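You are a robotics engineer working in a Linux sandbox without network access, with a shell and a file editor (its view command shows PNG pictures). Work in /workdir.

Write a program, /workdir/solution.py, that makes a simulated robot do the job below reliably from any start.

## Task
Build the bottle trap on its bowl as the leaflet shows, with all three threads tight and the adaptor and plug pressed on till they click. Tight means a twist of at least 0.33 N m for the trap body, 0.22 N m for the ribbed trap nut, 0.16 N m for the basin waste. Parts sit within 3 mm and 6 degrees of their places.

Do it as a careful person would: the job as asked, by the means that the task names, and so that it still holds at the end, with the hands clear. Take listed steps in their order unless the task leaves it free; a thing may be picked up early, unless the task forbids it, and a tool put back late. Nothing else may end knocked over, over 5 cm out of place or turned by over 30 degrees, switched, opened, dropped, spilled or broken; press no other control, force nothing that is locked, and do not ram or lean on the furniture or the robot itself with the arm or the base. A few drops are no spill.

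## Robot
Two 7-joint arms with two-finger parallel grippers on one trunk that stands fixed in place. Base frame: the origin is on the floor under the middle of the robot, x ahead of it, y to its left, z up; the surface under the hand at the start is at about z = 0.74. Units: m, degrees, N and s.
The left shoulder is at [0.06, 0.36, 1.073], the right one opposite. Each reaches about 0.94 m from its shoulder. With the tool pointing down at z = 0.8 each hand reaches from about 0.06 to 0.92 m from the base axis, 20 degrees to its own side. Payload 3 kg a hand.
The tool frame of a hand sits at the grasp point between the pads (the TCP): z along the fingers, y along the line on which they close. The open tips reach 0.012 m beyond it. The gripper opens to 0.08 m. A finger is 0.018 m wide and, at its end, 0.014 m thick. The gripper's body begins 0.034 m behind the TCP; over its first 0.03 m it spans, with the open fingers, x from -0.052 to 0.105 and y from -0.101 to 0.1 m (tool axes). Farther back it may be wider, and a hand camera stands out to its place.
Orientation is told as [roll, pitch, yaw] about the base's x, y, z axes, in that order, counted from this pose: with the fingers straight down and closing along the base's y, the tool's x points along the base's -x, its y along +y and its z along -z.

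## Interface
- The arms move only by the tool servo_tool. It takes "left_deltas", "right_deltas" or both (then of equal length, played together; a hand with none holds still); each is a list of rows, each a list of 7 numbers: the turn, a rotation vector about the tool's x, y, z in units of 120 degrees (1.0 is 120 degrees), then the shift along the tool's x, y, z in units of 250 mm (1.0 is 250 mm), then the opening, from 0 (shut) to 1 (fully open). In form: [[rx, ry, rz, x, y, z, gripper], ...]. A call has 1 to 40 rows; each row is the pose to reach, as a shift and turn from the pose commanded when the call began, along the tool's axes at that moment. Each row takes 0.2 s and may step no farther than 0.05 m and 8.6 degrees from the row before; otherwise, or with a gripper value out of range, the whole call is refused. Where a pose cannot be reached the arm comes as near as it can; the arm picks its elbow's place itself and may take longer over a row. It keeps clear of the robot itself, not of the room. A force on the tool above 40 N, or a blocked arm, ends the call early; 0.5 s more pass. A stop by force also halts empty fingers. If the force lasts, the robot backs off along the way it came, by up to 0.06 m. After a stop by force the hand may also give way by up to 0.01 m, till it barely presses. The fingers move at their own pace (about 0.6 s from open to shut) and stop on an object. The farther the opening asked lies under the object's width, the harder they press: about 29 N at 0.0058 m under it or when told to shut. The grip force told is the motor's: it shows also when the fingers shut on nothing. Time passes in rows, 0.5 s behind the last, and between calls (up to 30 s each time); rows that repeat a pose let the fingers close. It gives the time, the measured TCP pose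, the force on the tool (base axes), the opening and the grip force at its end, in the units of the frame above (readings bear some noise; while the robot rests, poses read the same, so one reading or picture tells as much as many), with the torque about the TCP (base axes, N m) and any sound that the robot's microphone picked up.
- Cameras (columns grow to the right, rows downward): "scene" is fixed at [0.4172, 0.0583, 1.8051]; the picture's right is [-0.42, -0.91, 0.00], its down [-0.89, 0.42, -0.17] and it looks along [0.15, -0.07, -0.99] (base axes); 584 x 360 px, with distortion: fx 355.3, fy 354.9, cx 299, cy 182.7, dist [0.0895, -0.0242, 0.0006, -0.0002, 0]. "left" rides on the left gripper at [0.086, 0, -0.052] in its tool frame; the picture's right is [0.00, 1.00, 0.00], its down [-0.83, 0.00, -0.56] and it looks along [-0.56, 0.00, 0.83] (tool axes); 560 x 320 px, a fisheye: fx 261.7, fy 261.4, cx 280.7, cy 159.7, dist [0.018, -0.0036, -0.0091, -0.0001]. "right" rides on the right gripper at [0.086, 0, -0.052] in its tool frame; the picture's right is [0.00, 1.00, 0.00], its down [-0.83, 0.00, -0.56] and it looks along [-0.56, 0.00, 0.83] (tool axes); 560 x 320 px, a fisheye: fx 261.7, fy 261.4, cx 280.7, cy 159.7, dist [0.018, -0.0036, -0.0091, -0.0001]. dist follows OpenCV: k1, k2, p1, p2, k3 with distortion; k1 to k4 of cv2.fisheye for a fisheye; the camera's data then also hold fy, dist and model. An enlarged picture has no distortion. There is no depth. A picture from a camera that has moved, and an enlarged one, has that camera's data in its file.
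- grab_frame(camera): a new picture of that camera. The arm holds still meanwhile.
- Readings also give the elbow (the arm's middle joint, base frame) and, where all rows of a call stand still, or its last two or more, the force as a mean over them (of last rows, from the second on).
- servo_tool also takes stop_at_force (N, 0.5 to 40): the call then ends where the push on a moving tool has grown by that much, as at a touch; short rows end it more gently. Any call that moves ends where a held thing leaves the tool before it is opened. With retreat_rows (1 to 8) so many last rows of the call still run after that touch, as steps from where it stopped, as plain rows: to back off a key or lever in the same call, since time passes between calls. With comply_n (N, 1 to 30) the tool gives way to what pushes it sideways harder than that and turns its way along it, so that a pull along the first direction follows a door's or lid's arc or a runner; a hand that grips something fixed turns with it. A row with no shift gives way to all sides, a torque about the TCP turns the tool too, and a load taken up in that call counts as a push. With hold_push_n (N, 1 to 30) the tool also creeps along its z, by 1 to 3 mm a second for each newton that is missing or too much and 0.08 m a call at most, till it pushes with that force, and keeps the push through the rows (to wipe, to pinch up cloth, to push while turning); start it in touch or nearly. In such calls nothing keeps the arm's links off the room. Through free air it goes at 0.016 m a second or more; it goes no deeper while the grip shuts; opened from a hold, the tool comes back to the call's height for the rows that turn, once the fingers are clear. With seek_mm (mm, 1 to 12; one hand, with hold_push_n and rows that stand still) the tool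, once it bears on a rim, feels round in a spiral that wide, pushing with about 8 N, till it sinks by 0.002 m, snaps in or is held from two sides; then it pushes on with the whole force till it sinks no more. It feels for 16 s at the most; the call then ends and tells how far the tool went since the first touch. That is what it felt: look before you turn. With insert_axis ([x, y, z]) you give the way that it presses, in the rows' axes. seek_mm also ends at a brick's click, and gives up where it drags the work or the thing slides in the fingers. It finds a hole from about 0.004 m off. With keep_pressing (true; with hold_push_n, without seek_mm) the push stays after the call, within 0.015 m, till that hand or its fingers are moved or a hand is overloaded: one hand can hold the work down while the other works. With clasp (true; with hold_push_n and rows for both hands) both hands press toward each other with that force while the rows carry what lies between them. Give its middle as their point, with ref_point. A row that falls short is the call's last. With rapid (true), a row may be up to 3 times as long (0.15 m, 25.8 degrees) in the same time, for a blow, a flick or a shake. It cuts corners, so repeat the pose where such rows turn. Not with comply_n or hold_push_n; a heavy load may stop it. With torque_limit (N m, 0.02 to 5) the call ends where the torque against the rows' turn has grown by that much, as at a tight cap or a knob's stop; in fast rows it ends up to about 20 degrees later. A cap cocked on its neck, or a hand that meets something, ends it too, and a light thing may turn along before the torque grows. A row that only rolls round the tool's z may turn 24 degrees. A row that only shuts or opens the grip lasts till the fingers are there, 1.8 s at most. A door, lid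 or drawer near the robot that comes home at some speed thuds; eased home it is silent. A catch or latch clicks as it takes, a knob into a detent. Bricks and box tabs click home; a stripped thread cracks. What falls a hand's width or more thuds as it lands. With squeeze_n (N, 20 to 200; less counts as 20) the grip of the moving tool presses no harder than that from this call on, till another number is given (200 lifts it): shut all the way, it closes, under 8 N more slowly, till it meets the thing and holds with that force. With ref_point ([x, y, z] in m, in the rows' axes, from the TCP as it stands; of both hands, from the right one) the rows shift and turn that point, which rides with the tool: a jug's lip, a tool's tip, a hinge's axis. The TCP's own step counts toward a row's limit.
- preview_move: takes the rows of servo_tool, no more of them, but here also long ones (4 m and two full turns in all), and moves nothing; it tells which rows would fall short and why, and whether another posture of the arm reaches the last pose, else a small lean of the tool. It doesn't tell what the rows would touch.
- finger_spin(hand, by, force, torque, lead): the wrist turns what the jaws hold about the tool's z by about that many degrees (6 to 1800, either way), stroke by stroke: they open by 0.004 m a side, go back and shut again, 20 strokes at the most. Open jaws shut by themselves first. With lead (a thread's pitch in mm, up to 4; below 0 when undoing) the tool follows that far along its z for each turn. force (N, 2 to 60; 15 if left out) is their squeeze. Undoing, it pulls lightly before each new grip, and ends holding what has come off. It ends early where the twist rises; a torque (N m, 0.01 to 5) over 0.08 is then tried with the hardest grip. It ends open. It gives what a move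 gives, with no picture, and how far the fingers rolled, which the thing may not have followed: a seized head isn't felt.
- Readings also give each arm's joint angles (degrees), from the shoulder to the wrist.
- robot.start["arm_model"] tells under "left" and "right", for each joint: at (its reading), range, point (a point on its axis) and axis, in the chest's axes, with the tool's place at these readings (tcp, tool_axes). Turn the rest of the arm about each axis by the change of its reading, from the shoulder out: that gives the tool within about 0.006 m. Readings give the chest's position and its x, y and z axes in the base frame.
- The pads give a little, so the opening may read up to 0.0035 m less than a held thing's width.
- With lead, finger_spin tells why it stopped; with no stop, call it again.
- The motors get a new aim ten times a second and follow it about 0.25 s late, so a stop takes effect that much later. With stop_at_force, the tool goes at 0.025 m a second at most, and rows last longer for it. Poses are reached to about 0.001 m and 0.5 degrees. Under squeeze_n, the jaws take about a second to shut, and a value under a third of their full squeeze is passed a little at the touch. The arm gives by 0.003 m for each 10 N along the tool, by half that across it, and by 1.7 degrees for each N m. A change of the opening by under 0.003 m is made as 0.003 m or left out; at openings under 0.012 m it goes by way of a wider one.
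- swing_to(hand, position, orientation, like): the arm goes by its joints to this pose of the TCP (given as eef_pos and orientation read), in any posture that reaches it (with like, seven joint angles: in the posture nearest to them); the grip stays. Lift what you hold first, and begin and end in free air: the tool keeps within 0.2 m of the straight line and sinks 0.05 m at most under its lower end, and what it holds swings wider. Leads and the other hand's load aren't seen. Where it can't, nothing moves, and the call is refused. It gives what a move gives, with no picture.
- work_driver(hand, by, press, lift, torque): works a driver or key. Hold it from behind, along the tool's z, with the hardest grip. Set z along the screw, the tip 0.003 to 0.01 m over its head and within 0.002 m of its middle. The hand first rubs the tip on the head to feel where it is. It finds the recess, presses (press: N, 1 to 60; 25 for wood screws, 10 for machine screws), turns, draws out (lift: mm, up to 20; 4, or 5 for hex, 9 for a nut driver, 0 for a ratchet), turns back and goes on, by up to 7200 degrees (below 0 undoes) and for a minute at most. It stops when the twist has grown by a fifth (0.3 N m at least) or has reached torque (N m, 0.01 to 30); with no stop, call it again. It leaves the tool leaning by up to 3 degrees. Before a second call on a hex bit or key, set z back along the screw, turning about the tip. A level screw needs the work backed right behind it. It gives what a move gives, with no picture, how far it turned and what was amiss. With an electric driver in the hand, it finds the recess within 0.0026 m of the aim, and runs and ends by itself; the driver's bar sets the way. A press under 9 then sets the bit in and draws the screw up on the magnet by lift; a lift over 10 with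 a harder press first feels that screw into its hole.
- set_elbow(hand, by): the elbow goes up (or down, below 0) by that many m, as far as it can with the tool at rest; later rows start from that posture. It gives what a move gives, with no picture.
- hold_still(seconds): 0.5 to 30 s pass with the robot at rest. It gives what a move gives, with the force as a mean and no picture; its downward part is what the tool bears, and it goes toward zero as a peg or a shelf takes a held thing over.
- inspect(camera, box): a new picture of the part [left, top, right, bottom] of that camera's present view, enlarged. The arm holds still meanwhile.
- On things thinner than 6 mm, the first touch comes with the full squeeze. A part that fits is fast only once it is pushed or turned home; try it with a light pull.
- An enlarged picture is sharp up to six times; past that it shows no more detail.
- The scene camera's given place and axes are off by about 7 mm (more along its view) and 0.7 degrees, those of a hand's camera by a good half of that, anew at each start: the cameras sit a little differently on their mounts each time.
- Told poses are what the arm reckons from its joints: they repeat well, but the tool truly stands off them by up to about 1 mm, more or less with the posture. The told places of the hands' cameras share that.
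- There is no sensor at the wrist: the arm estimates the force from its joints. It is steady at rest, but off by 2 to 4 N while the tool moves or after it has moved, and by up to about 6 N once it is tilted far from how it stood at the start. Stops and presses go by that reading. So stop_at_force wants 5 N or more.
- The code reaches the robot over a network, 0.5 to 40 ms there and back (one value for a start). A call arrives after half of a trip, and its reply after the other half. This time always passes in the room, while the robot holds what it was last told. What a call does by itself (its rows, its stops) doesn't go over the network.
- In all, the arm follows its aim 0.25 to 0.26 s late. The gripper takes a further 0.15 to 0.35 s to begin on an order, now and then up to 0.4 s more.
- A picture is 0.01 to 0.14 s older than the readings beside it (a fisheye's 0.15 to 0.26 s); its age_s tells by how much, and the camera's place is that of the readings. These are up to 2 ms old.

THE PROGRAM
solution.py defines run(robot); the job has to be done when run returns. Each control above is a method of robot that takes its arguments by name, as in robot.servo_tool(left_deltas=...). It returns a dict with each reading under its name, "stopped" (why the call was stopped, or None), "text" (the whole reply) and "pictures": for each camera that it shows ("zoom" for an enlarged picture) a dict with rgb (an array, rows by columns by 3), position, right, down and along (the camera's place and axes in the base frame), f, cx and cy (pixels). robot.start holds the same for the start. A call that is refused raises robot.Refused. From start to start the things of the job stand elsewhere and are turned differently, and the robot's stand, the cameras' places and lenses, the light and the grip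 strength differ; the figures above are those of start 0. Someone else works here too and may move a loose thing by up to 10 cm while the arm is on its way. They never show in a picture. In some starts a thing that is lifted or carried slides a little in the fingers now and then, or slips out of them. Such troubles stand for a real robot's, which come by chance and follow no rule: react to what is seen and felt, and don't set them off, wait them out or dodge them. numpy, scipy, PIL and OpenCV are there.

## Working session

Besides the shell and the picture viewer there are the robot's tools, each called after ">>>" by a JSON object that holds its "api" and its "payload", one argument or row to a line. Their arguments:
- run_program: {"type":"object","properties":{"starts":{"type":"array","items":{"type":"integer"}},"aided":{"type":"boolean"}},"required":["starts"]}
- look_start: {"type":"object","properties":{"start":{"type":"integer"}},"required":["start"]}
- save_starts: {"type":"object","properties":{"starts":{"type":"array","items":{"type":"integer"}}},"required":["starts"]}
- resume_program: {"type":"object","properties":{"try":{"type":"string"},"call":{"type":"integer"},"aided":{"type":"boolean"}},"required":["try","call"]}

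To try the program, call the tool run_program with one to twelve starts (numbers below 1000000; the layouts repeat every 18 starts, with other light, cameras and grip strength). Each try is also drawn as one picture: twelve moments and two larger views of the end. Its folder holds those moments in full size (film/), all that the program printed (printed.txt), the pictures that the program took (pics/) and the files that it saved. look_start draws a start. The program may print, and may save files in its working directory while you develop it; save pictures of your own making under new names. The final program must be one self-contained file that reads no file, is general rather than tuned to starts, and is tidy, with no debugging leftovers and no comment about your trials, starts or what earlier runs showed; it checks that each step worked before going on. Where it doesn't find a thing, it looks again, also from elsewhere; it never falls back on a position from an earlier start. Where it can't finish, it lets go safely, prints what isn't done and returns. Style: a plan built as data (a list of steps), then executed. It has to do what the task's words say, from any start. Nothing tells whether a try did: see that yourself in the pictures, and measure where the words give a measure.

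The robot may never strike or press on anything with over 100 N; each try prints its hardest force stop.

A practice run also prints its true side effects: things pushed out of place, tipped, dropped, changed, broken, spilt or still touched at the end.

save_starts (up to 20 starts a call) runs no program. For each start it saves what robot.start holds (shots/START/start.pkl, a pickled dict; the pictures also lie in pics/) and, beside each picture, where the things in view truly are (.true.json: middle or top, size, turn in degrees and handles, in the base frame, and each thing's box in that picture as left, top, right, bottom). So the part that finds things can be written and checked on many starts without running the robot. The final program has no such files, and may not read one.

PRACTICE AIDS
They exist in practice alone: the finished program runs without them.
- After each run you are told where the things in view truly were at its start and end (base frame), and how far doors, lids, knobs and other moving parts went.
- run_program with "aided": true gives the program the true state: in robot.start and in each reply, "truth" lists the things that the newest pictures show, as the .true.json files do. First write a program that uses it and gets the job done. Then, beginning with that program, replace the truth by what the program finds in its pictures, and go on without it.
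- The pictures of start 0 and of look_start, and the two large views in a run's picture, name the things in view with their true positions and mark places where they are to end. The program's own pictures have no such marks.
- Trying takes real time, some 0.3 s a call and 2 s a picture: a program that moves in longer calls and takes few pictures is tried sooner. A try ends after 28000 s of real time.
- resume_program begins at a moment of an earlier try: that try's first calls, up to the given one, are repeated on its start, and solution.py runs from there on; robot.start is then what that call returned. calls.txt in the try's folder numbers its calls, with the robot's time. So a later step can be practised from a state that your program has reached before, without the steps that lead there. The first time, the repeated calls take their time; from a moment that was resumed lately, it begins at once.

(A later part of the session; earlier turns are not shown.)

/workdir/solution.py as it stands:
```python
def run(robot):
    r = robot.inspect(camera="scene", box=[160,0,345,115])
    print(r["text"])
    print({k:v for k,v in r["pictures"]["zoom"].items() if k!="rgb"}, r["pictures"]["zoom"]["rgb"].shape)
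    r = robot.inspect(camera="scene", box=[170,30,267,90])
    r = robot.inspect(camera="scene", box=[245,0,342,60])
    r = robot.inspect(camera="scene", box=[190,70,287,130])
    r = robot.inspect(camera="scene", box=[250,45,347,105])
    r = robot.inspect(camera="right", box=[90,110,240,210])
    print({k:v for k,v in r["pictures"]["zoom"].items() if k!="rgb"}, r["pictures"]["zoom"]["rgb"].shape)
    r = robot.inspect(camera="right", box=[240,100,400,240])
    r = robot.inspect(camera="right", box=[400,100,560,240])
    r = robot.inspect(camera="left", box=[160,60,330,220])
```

```bash
cd /workdir; ls -R runs/003_start0; cat runs/003_start0/calls.txt
```

```text
runs/003_start0:
calls.txt
film
film.png
pics
printed.txt
solution.py

runs/003_start0/film:
00_0s.png
01_0s.png
02_0s.png
03_0s.png
04_0s.png
05_0s.png
06_0s.png
07_0s.png
08_0s.png
09_0s.png
10_0s.png
11_0s.png

runs/003_start0/pics:
000_left.json
000_left.png
000_right.json
000_right.png
000_scene.json
000_scene.png
001_zoom.json
001_zoom.png
002_zoom.json
002_zoom.png
003_zoom.json
003_zoom.png
004_zoom.json
004_zoom.png
005_zoom.json
005_zoom.png
006_zoom.json
006_zoom.png
007_zoom.json
007_zoom.png
008_zoom.json
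008_zoom.png
009_zoom.json
009_zoom.png
1 0.0 s inspect
2 0.1 s inspect
3 0.1 s inspect
4 0.1 s inspect
5 0.1 s inspect
6 0.1 s inspect
7 0.2 s inspect
8 0.2 s inspect
9 0.2 s inspect
```

View /workdir/runs/003_start0/film.png

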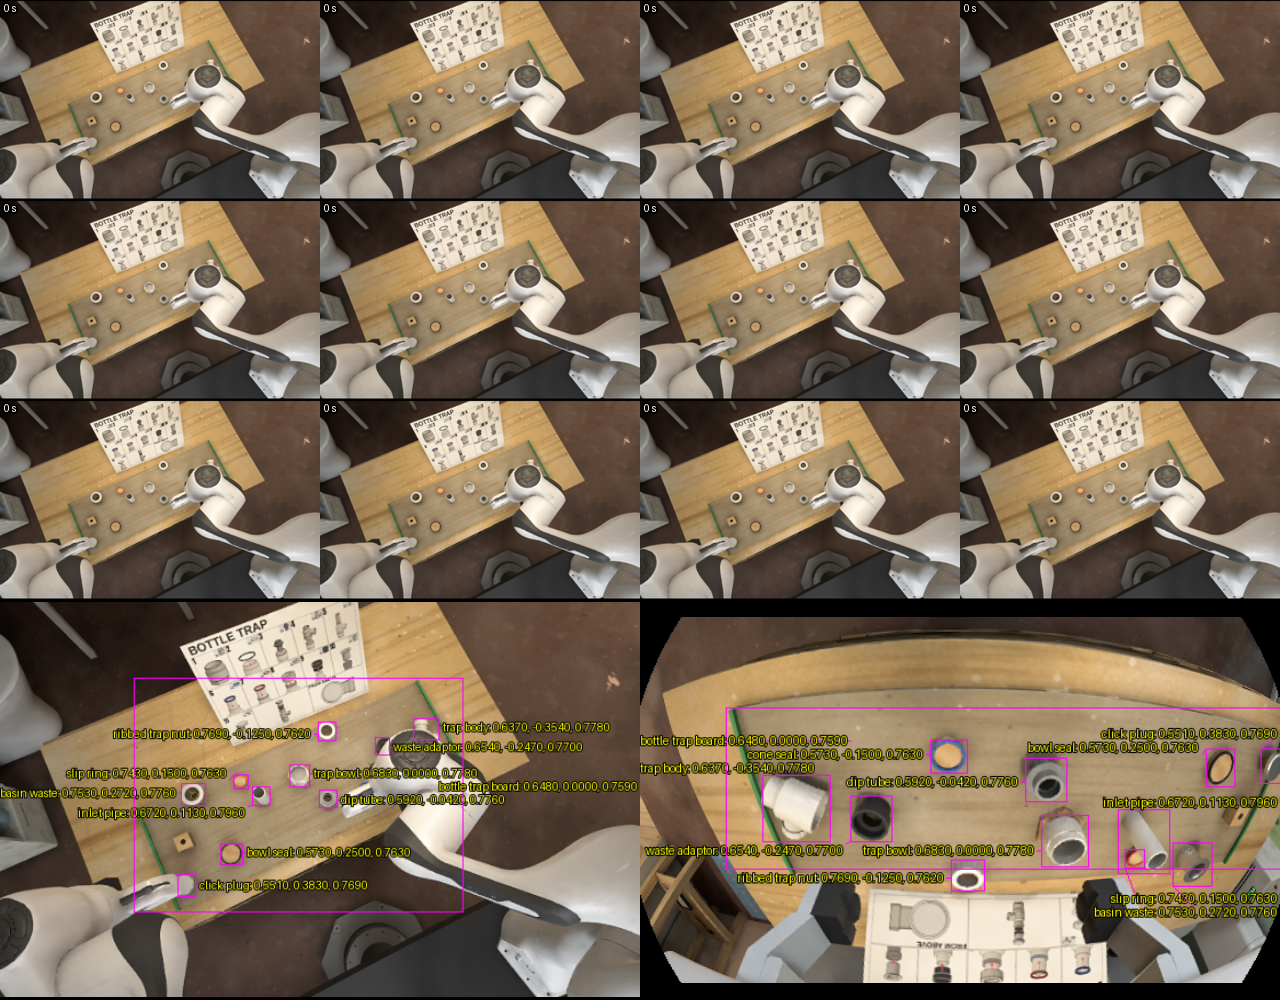

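View /workdir/runs/003_start0/pics/001_zoom.png

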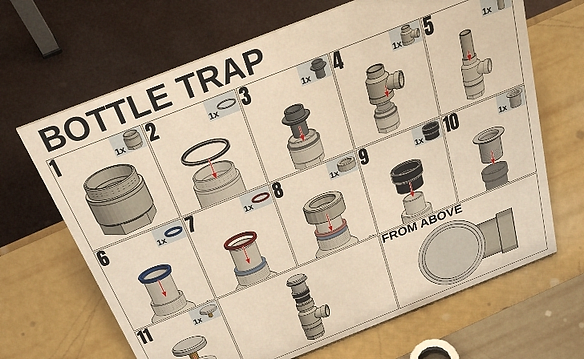

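```bash
cd /workdir; mkdir -p view; cat > mont.py <<'EOF'
import sys, numpy as np
from PIL import Image
def mont(files, out, cols=2, scale=1.0):
    ims=[Image.open(f).convert('RGB') if isinstance(f,str) else Image.fromarray(f) for f in files]
    ims=[i.resize((int(i.width*scale),int(i.height*scale)),Image.LANCZOS) for i in ims]
    w=max(i.width for i in ims); h=max(i.height for i in ims)
    rows=(len(ims)+cols-1)//cols
    M=Image.new('RGB',(w*cols,h*rows))
    for k,i in enumerate(ims): M.paste(i,((k%cols)*w,(k//cols)*h))
    M.save(out)
if __name__=='__main__':
    mont(sys.argv[4:], sys.argv[1], int(sys.argv[2]), float(sys.argv[3]))
EOF
python3 mont.py view/a.png 2 1.3 runs/003_start0/pics/00[2-5]_zoom.png; python3 mont.py view/b.png 2 1.2 runs/003_start0/pics/00[6-9]_zoom.png
```

```text
(no output)
```

View /workdir/view/a.png

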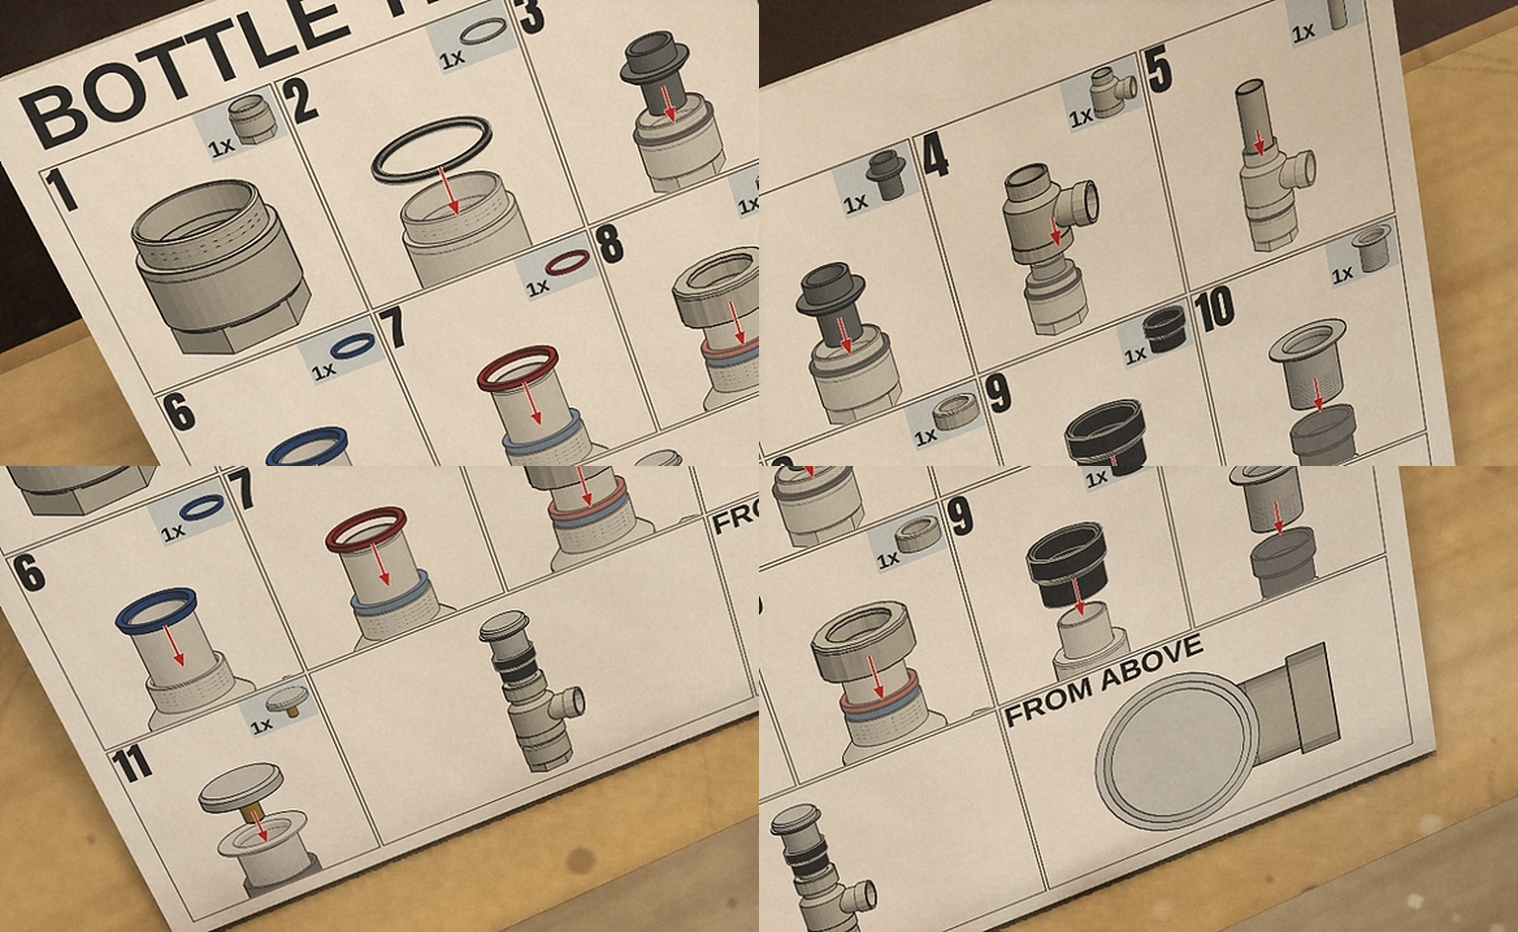

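View /workdir/view/b.png

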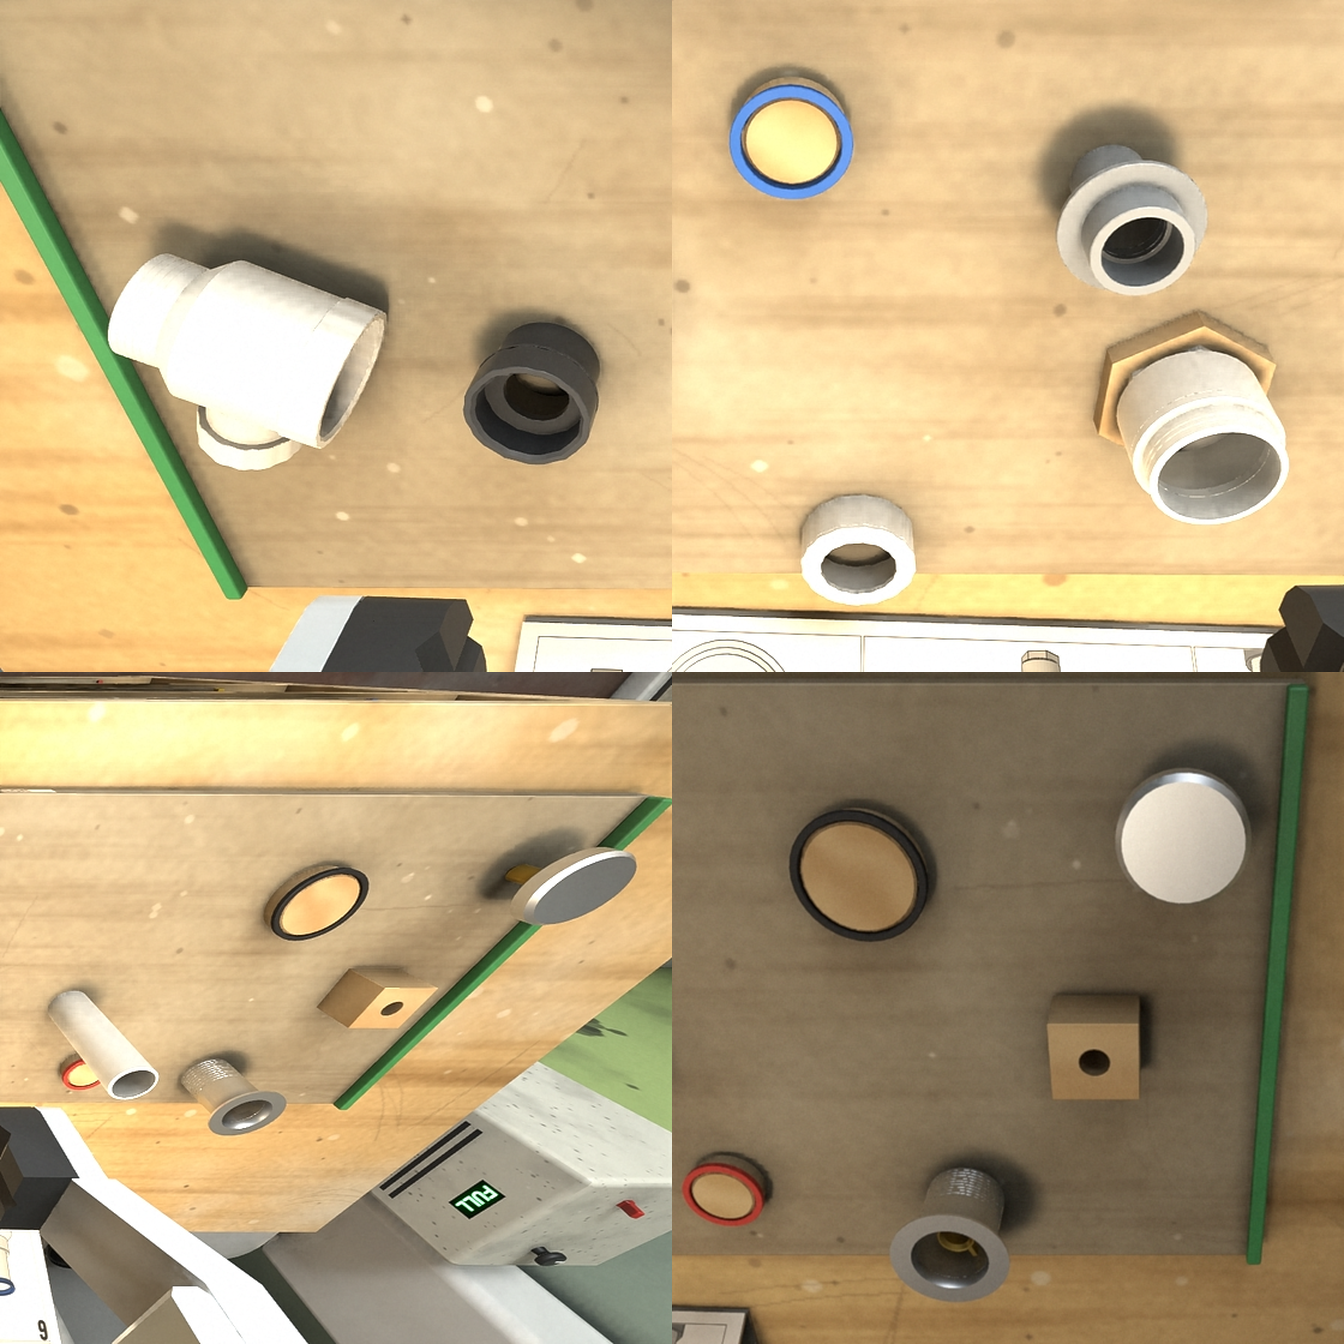

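```bash
cd /workdir
cat > base0.py <<'EOF'
import time, pickle
import numpy as np
from scipy.spatial.transform import Rotation as Rot
R0 = np.diag([-1.0, 1.0, -1.0])
def rpy(o): return Rot.from_euler('xyz', o, degrees=True).as_matrix() @ R0
def to_rpy(R): return Rot.from_matrix(R @ R0).as_euler('xyz', degrees=True)
class Arm:
    def __init__(s, robot, side):
        s.robot, s.side = robot, side
        s.take(robot.start); s.sync(); s.grip = min(1.0, s.width/0.08)
    def take(s, r):
        s.r = r
        s.p = np.array(r[s.side+'_eef_pos']); s.R = rpy(r[s.side+'_orientation']); s.width = r[s.side+'_width']
        s.F = np.array(r[s.side+'_contact_force']); s.q = np.array(r[s.side+'_joint angles'])
    def sync(s): s.cp, s.cR = s.p.copy(), s.R.copy()
    def rows(s, p, R, grip, step=0.04, ang=8.0, hold=0):
        d = s.cR.T @ (np.array(p) - s.cp); w = Rot.from_matrix(s.cR.T @ R).as_rotvec(degrees=True)
        n = max(1, int(np.ceil(max(np.linalg.norm(d)/step, np.linalg.norm(w)/ang))))
        rows = [[*(w*k/n/120), *(d*k/n/0.25), grip] for k in range(1, n+1)]
        return [[float(x) for x in r] for r in rows + [rows[-1]]*hold]
    def move(s, p=None, R=None, grip=None, step=0.04, ang=8.0, hold=0, verbose=False, **kw):
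        p = s.cp if p is None else np.array(p, float); R = s.cR if R is None else R
        if grip is not None: s.grip = grip
        rows = s.rows(p, R, s.grip, step, ang, hold)
        if len(rows) > 40:
            w = Rot.from_matrix(s.cR.T @ R).as_rotvec()
            s.move((s.cp+p)/2, s.cR @ Rot.from_rotvec(w/2).as_matrix(), None, step, ang, **kw)
            return s.move(p, R, None, step, ang, hold, verbose, **kw)
        t=time.time()
        r = s.robot.servo_tool(**{s.side+'_deltas': rows}, **kw)
        s.take(r)
        e = s.p - p; a = Rot.from_matrix(s.R @ R.T).as_rotvec(degrees=True)
        print(f"move {s.side} -> {np.round(s.p,4)} err {np.round(e*1000,1)} {np.round(a,1)} w {s.width} gf {r[s.side+'_gripper_force']} F {s.F} T {r[s.side+'_torque']} stop {r['stopped']} t {r['clock']} real {time.time()-t:.1f}")
        if verbose: print(r['text'], list(r.keys()), list(r['pictures'].keys()))
        if r['stopped'] or kw.get('hold_push_n') or kw.get('comply_n') or np.linalg.norm(e) > 0.004: s.sync()
        else: s.cp, s.cR = p.copy(), R.copy()
        return r
CAM_P = np.array([0.086, 0, -0.052]); CAM_A = np.array([-0.5630, 0, 0.8265])
def view_pose(target, dist, R):
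    return np.array(target) - R @ (CAM_P + CAM_A*dist)
def zoom(robot, side, half=50, c=(280,160)):
    return robot.inspect(camera=side, box=[int(c[0]-half), int(c[1]-half), int(c[0]+half), int(c[1]+half)])
EOF
cat base0.py - > solution.py <<'EOF'
def run(robot):
    R = Arm(robot, 'right'); L = Arm(robot, 'left')
    print(robot.start.get('truth'))
    T = {t['name']: np.array(t['centre']) for t in robot.start['truth']} if isinstance(robot.start.get('truth'), list) else None
    r = R.move(R.cp + [0, 0, 0.02], verbose=True)
    pics = []
    def shoot(A, name, c, yaw, pitch, dist):
        Rr = Rot.from_euler('z', yaw, degrees=True).as_matrix() @ rpy([0, pitch, 0])
        p = view_pose(c, dist, Rr)
        A.move(p, Rr, hold=2)
        t=time.time()
        z = zoom(robot, A.side, 50)
        print(name, 'zoom', time.time()-t, z['text'][-200:])
        pics.append((name, A.side, z['pictures']['zoom'], A.p.copy(), A.R.copy()))
    for n, c in [('bowl',[0.683,0,0.778]),('dip',[0.592,-0.042,0.776]),('cone',[0.573,-0.15,0.763]),('nut',[0.769,-0.125,0.762]),('adaptor',[0.654,-0.247,0.77]),('body',[0.637,-0.354,0.778])]:
        shoot(R, n, c, 0, 0, 0.24)
        shoot(R, n, c, 0, -25, 0.26)
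    shoot(R, 'body', [0.637,-0.354,0.778], 0, 34, 0.26)
    shoot(R, 'body', [0.637,-0.354,0.778], -70, -20, 0.26)
    R.move([0.45,-0.4,1.05], rpy([0,0,0]))
    for n, c in [('seal',[0.573,0.25,0.763]),('pipe',[0.672,0.113,0.796]),('slip',[0.743,0.15,0.763]),('waste',[0.753,0.272,0.776]),('plug',[0.551,0.383,0.769])]:
        shoot(L, n, c, 0, 0, 0.24)
        shoot(L, n, c, 0, -25, 0.26)
    pickle.dump(pics, open('pics.pkl','wb'))
EOF
```

```text
(no output)
```

>>> {"api": "run_program", "payload": {
  "starts": [0],
  "aided": true
}}

```text
start 0: the program ran to its end; ended at 53 s after 50 calls; force stops 0; side effects: none; picture: runs/004_start0/film.png
truly, at the start (base frame, m): bowl seal middle [0.573, 0.25, 0.763], turned -90.0 degrees; dip tube middle [0.592, -0.042, 0.776], turned -77.0 degrees; inlet pipe middle [0.672, 0.113, 0.796], turned -77.0 degrees; cone seal middle [0.573, -0.15, 0.763], turned -90.0 degrees; slip ring middle [0.743, 0.15, 0.763], turned -90.0 degrees; trap body middle [0.637, -0.354, 0.778], turned -26.0 degrees; ribbed trap nut middle [0.769, -0.125, 0.762], turned -84.0 degrees; waste adaptor middle [0.654, -0.247, 0.77], turned 133.0 degrees; basin waste middle [0.753, 0.272, 0.776], turned -96.0 degrees; click plug middle [0.551, 0.383, 0.769], turned 106.0 degrees; trap bowl middle [0.683, 0.0, 0.778], turned -90.0 degrees; bottle trap board middle [0.648, 0.0, 0.759], turned -90.0 degrees
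truly, at the end (base frame, m): bowl seal middle [0.573, 0.25, 0.763], turned -90.0 degrees; dip tube middle [0.592, -0.042, 0.776], turned -77.0 degrees; inlet pipe middle [0.672, 0.113, 0.796], turned -77.0 degrees; cone seal middle [0.573, -0.15, 0.763], turned -90.0 degrees; slip ring middle [0.743, 0.15, 0.763], turned -90.0 degrees; trap body middle [0.637, -0.354, 0.778], turned -26.0 degrees; ribbed trap nut middle [0.769, -0.125, 0.762], turned -84.0 degrees; waste adaptor middle [0.654, -0.247, 0.77], turned 133.0 degrees; basin waste middle [0.753, 0.272, 0.776], turned -96.0 degrees; click plug middle [0.551, 0.383, 0.769], turned 106.0 degrees; plain green tile middle [0.495, 0.36, 0.557], turned -93.0 degrees; white and blue tile middle [0.495, 0.28, 0.557], turned 1.0 degrees; white and blue tile middle [0.495, 0.2, 0.557], turned 180.0 degrees
3705444335938 5.46 times; it has an f, cx and cy of its own
move right -> [ 0.4479 -0.401   1.0495] err [-2.1 -1.  -0.5] [ 0.4 -0.4 -0.1] w 0.08 gf 0.0 F [ 1.   0.  -0.1] T [0.09, 0.04, -0.01] stop None t 32.0 real 1.6
move left -> [0.5239 0.2498 0.9092] err [ 0.  -0.2 -0.2] [0. 0. 0.] w 0.08 gf 0.0 F [ 0.1 -0.2 -0.4] T [-0.07, 0.12, -0.04] stop None t 34.1 real 1.4
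seal zoom 1.211942195892334 5.46 times; it has an f, cx and cy of its own
move left -> [0.4493 0.2496 0.8843] err [-0.1 -0.4 -0.8] [-0.1  0.1  0.1] w 0.08 gf 0.1 F [ 0.7 -0.7 -0.5] T [0.21, -0.23, 0.05] stop None t 36.2 real 1.4
seal zoom 1.6409962177276611 5.46 times; it has an f, cx and cy of its own
move left -> [0.6229 0.1135 0.9424] err [0.  0.5 0. ] [-0.1  0.  -0.1] w 0.08 gf 0.1 F [ 0.3 -0.2 -0.6] T [-0.11, 0.09, -0.02] stop None t 38.6 real 1.5
pipe zoom 1.2345430850982666 5.46 times; it has an f, cx and cy of its own
move left -> [0.5484 0.113  0.9187] err [-0.   0.   0.6] [ 0.1  0.1 -0.2] w 0.08 gf 0.0 F [ 1.2 -0.1  0. ] T [0.17, 0.03, -0.04] stop None t 40.4 real 1.1
pipe zoom 1.1760807037353516 5.46 times; it has an f, cx and cy of its own
move left -> [0.6939 0.15   0.9094] err [0. 0. 0.] [-0.1 -0.   0.1] w 0.08 gf 0.1 F [-0.1 -0.1 -0.3] T [0.03, 0.0, -0.16] stop None t 42.1 real 1.3
slip zoom 1.5398101806640625 5.46 times; it has an f, cx and cy of its own
move left -> [0.6198 0.1495 0.8858] err [ 0.4 -0.5  0.7] [0.  0.1 0. ] w 0.08 gf 0.1 F [ 1.1  0.1 -0.6] T [0.21, 0.07, -0.18] stop None t 43.9 real 1.0
slip zoom 1.0408575534820557 5.46 times; it has an f, cx and cy of its own
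move left -> [0.7041 0.2715 0.9228] err [ 0.2 -0.5  0.4] [ 0.2 -0.2 -0.2] w 0.08 gf 0.0 F [ 0.9 -1.1  0. ] T [0.12, 0.06, -0.06] stop None t 45.6 real 1.3
waste zoom 1.2084600925445557 5.46 times; it has an f, cx and cy of its own
move left -> [0.6297 0.2721 0.8985] err [0.3 0.1 0.4] [-0.1 -0.1  0.1] w 0.08 gf 0.0 F [ 0.6 -1.1 -0.1] T [0.22, -0.22, 0.09] stop None t 47.4 real 1.1
waste zoom 1.4812061786651611 5.46 times; it has an f, cx and cy of its own
move left -> [0.5016 0.3828 0.9154] err [-0.3 -0.2  0. ] [-0.1 -0.2 -0. ] w 0.08 gf 0.1 F [ 1.1 -1.  -0.9] T [0.23, -0.14, 0.1] stop None t 49.3 real 1.2
plug zoom 1.1537694931030273 5.46 times; it has an f, cx and cy of its own
move left -> [0.4273 0.3831 0.8912] err [-0.1  0.1  0.1] [ 0.2 -0.1  0.1] w 0.08 gf 0.0 F [ 1.   0.  -0.3] T [0.11, -0.13, -0.18] stop None t 53.0 real 2.4
plug zoom 1.6371574401855469 5.46 times; it has an f, cx and cy of its own
```

```bash
cd /workdir; ls runs/004_start0 ; ls runs/004_start0/pics | head -20; head -c 6000 runs/004_start0/printed.txt | cut -c1-1200; cat > m1.py <<'EOF'
import pickle
from mont import mont
P=pickle.load(open('runs/004_start0/pics.pkl','rb'))
mont([p[2]['rgb'] for p in P[:6]],'view/a.png',3,1)
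mont([p[2]['rgb'] for p in P[6:14]],'view/b.png',4,.9)
mont([p[2]['rgb'] for p in P[14:]],'view/c.png',4,.9)
EOF
python3 m1.py
```

```text
calls.txt
film
film.png
pics
pics.pkl
printed.txt
solution.py
000_left.json
000_left.png
000_right.json
000_right.png
000_scene.json
000_scene.png
003_zoom.json
003_zoom.png
006_zoom.json
006_zoom.png
008_zoom.json
008_zoom.png
010_zoom.json
010_zoom.png
013_zoom.json
013_zoom.png
015_zoom.json
015_zoom.png
017_zoom.json
017_zoom.png
[{'name': 'bowl seal', 'centre': [0.573, 0.25, 0.763], 'size': [0.055, 0.055, 0.004], 'yaw': -90.0, 'tilt': 0, 'foot_top_z': [0.761, 0.765]}, {'name': 'dip tube', 'centre': [0.592, -0.042, 0.776], 'size': [0.046, 0.046, 0.048], 'yaw': -77.0, 'tilt': 0, 'foot_top_z': [0.752, 0.8]}, {'name': 'inlet pipe', 'centre': [0.672, 0.113, 0.796], 'size': [0.03, 0.032, 0.088], 'yaw': -77.0, 'tilt': 0, 'foot_top_z': [0.752, 0.84]}, {'name': 'cone seal', 'centre': [0.573, -0.15, 0.763], 'size': [0.039, 0.039, 0.005], 'yaw': -90.0, 'tilt': 0, 'foot_top_z': [0.761, 0.766]}, {'name': 'slip ring', 'centre': [0.743, 0.15, 0.763], 'size': [0.039, 0.039, 0.004], 'yaw': -90.0, 'tilt': 0, 'foot_top_z': [0.761, 0.765]}, {'name': 'trap body', 'centre': [0.637, -0.354, 0.778], 'size': [0.084, 0.056, 0.076], 'yaw': -26.0, 'tilt': 92, 'foot_top_z': [0.742, 0.813]}, {'name': 'ribbed trap nut', 'centre': [0.769, -0.125, 0.762], 'size': [0.048, 0.048, 0.02], 'yaw': -84.0, 'tilt': 0, 'foot_top_z': [0.752, 0.772]}, {'name': 'waste adaptor', 'centre': [0.654, -0.247, 0.77], 'size': [0.048, 0.048, 0.036], 'yaw': 133.0, 'tilt': 0, 'foot_top_z': [0.752, 0.788]}, {'name': 'basin waste', 'centre': [0.753, 0.272, 0.776],
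move right -> [ 0.5115 -0.1325  1.0294] err [-0.1  0.   0.3] [0. 0. 0.] w 0.08 gf 0.1 F [ 2.9  1.7 -1.8] T [-0.05, 0.29, -0.02] stop None t 1.2 real 0.7
clock: 1.2
left_eef_pos: [0.5116, 0.3744, 1.0882]
left_orientation: [0.0, 0.0, 0.0]
left_contact_force: [-0.3, 0.2, 0.0]
left_torque: [-0.07, -0.08, -0.01]
left_width: 0.08
left_gripper_force: 0.1
left_joint angles: [-2.9, -17.3, 1.0, 134.8, 0.4, 62.5, -2.1]
left_elbow: [0.045, 0.358, 1.399]
right_eef_pos: [0.5115, -0.1325, 1.0294]
right_orientation: [0.0, 0.0, 0.0]
right_contact_force: [2.9, 1.7, -1.8]
right_torque: [-0.05, 0.29, -0.02]
right_width: 0.08
right_gripper_force: 0.1
right_joint angles: [22.0, -4.4, 4.6, 130.2, 0.5, 54.2, 26.4]
right_elbow: [0.1111, -0.332, 1.3941]
right joints allow a turn about the tool's z of: [90.0, -230.0]
chest position: [0.0001, 0.0, 1.0731]
chest axes: [[1.0, 0.0, 0.0], [0.0, 1.0, 0.0], [0.0, 0.0, 1.0]] ['stopped', 'text', 'clock', 'left_eef_pos', 'left_orientation', 'left_contact_force', 'left_torque', 'left_width', 'left_gripper_force', 'left_joint angles', 'left_elbow', 'right_eef_pos', 'right_orientation', 'right_contact_force', 'right_torque', 'right_width', 'right_gripper_force', 'right_joint angles', 'right_elbow', "right joints allow a turn about the tool's z of", 'chest position', 'chest axes', 'truth', 'pictures'] []
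move right -> [ 6.337e-01 -1.000e-04  9.239e-01] err [-0.2 -0.1 -0.5] [0.  0.1 0. ] w 0.08 gf 0.1 F [ 1.1 -0.1 -2.5] T [0.04, 0.0, -0.05] stop None t 3.4 real 1.2
bowl zoom 1.380624771118164 5.46 times; it has an f, cx and cy of its own
move right -> [5.593e-01 3.000e-04 8.999e-01] err [-0.1  0.3 -0.2] [ 0.1 -0.1  0.1] w 0.08 gf 0.0 F [ 2.1  0.8 -2.6] T [-0.15, 0.15, -0.15] stop None t 5.1 real 1.1
bowl zoom 1.4715492725372314 5.46 times; it has an f, cx and cy of its own
move right -> [ 0.5426 -0.0418  0.9225] err [-0.3  0.2  0.1] [0.1 0.  0. ] w 0.08 gf 0.1 F [ 1.1 -2.  -0.5] T [0.24, 0.12, -0.13] stop None t 6.9 real 1.0
dip zoom 0.991438627243042 5.46 times; it has an f, cx and cy of its own
move right -> [ 0.4683 -0.0425  0.8983] err [-0.1 -0.5  0.2] [ 0.  -0.1  0. ] w 0.08 gf 0.0 F [ 1.9  1.6 -2.3] T [-0.01, 0.14, -0.05] stop None t 8.6 real 0.9
dip zoom 1.0714280605316162 5.46 times; it has an f, cx and cy of its own
move right -> [ 0.5235 -0.1498  0.9098] err [-0.4  0.2  0.4] [ 0.3  0.1 -0.2] w 0.08 gf 0.1 F [ 1.   1.5 -1.3] T [-0.01, 0.3, -0.22] stop None t 10.3 real 0.9
cone zoom 1.305180311203003 5.46 times; it has an f, cx and cy of its own
move right -> [ 0.4494 -0.1497  0.8856] err [-0.   0.3  0.5] [ 0.1  0.2 -0.1] w 0.08 gf 0.0 F [ 0.8 -0.6 -2.4] T [0.16, 0.2, -0.1] stop None t 12.2 real 1.0
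cone zoom 0.9265758991241455 5.46 times; it has an f, cx and cy of its own
move right -> [ 0.7195 -0.125   0.9087] err [-0.4  0.   0.3] [-0.1  0.2  0.1] w 0.08 gf 0.1 F [-0.5  1.  -1.1] T [-0.05, -0.11, 0.03] stop None t 14.6 real 1.4
nut zoom 1.0939247608184814 5.46 times; it has an f, cx and cy of its own
move right -> [ 0.6451 -0.1249  0.8843] err [-0.3  0.1  0.2] [0.1 0.1 0.2] w 0.08 gf 0.1 F [ 1.6  2.2 -2. ] T [-0.21, 0.27, -0.12] stop None t 16.3 real 1.0
nut zoom 1.2508153915405273 5.46 times; it has an f, cx and cy of its own
move right -> [ 0.6048 -0.2468  0.917 ] err [-0.1  0.2  0.6] [-0.   0.1  0.1] w 0.08 gf 0.0 F [ 0.4 -0.6 -2.5] T [0.07, 0.05, -0.05] stop None t 18.1 real 1.1
adaptor zoom 1.122260570526123 5.46 times; it has an f, cx and cy of its own
move right -> [ 0.5304 -0.2467  0.8923] err [-0.   0.3  0.2] [-0.1  0.1  0.2] w 0.08 gf 0.2 F [ 1.5 -0.1 -0.4] T [0.01, 0.16, -0.16] stop None t 20.0 real 1.1
adaptor zoom 1.2453370094299316 5.46 times; it has an f, cx and cy of its own
move right -> [ 0.5876 -0.354   0.9248] err [-0.3  0.   0.4] [ 0.  -0.1  0.1] w 0.08 gf 0.1 F [ 2.1  1.9 -0.1] T [-0.02, 0.19, -0.03] stop None t 21.9 real 1.3
body zoom 1.5973682403564453 5.46 times; it has an f, cx and cy of its own
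move right -> [ 0.5132 -0.3544  0.9005] err [-0.2 -0.4  0.4] [ 0.2 -0.2 -0. ] w 0.08 gf 0.0 F [ 4.   3.  -2.8] T [-0.25, 0.38, -0.15] stop None t 23.8 real 1.3
body zoom 1.2792601585388184 5.46 times; it has an f, cx and cy of its own
move right -> [ 0.6771 -0.3548  0.948 ] err [-0.9 -0.8  1.2] [ 0.2 -0.4 -0.2] w 0.08 gf 0.1 F [ 1.1 -3.   0.4] T [0.22, -0.04, -0.12] stop
```

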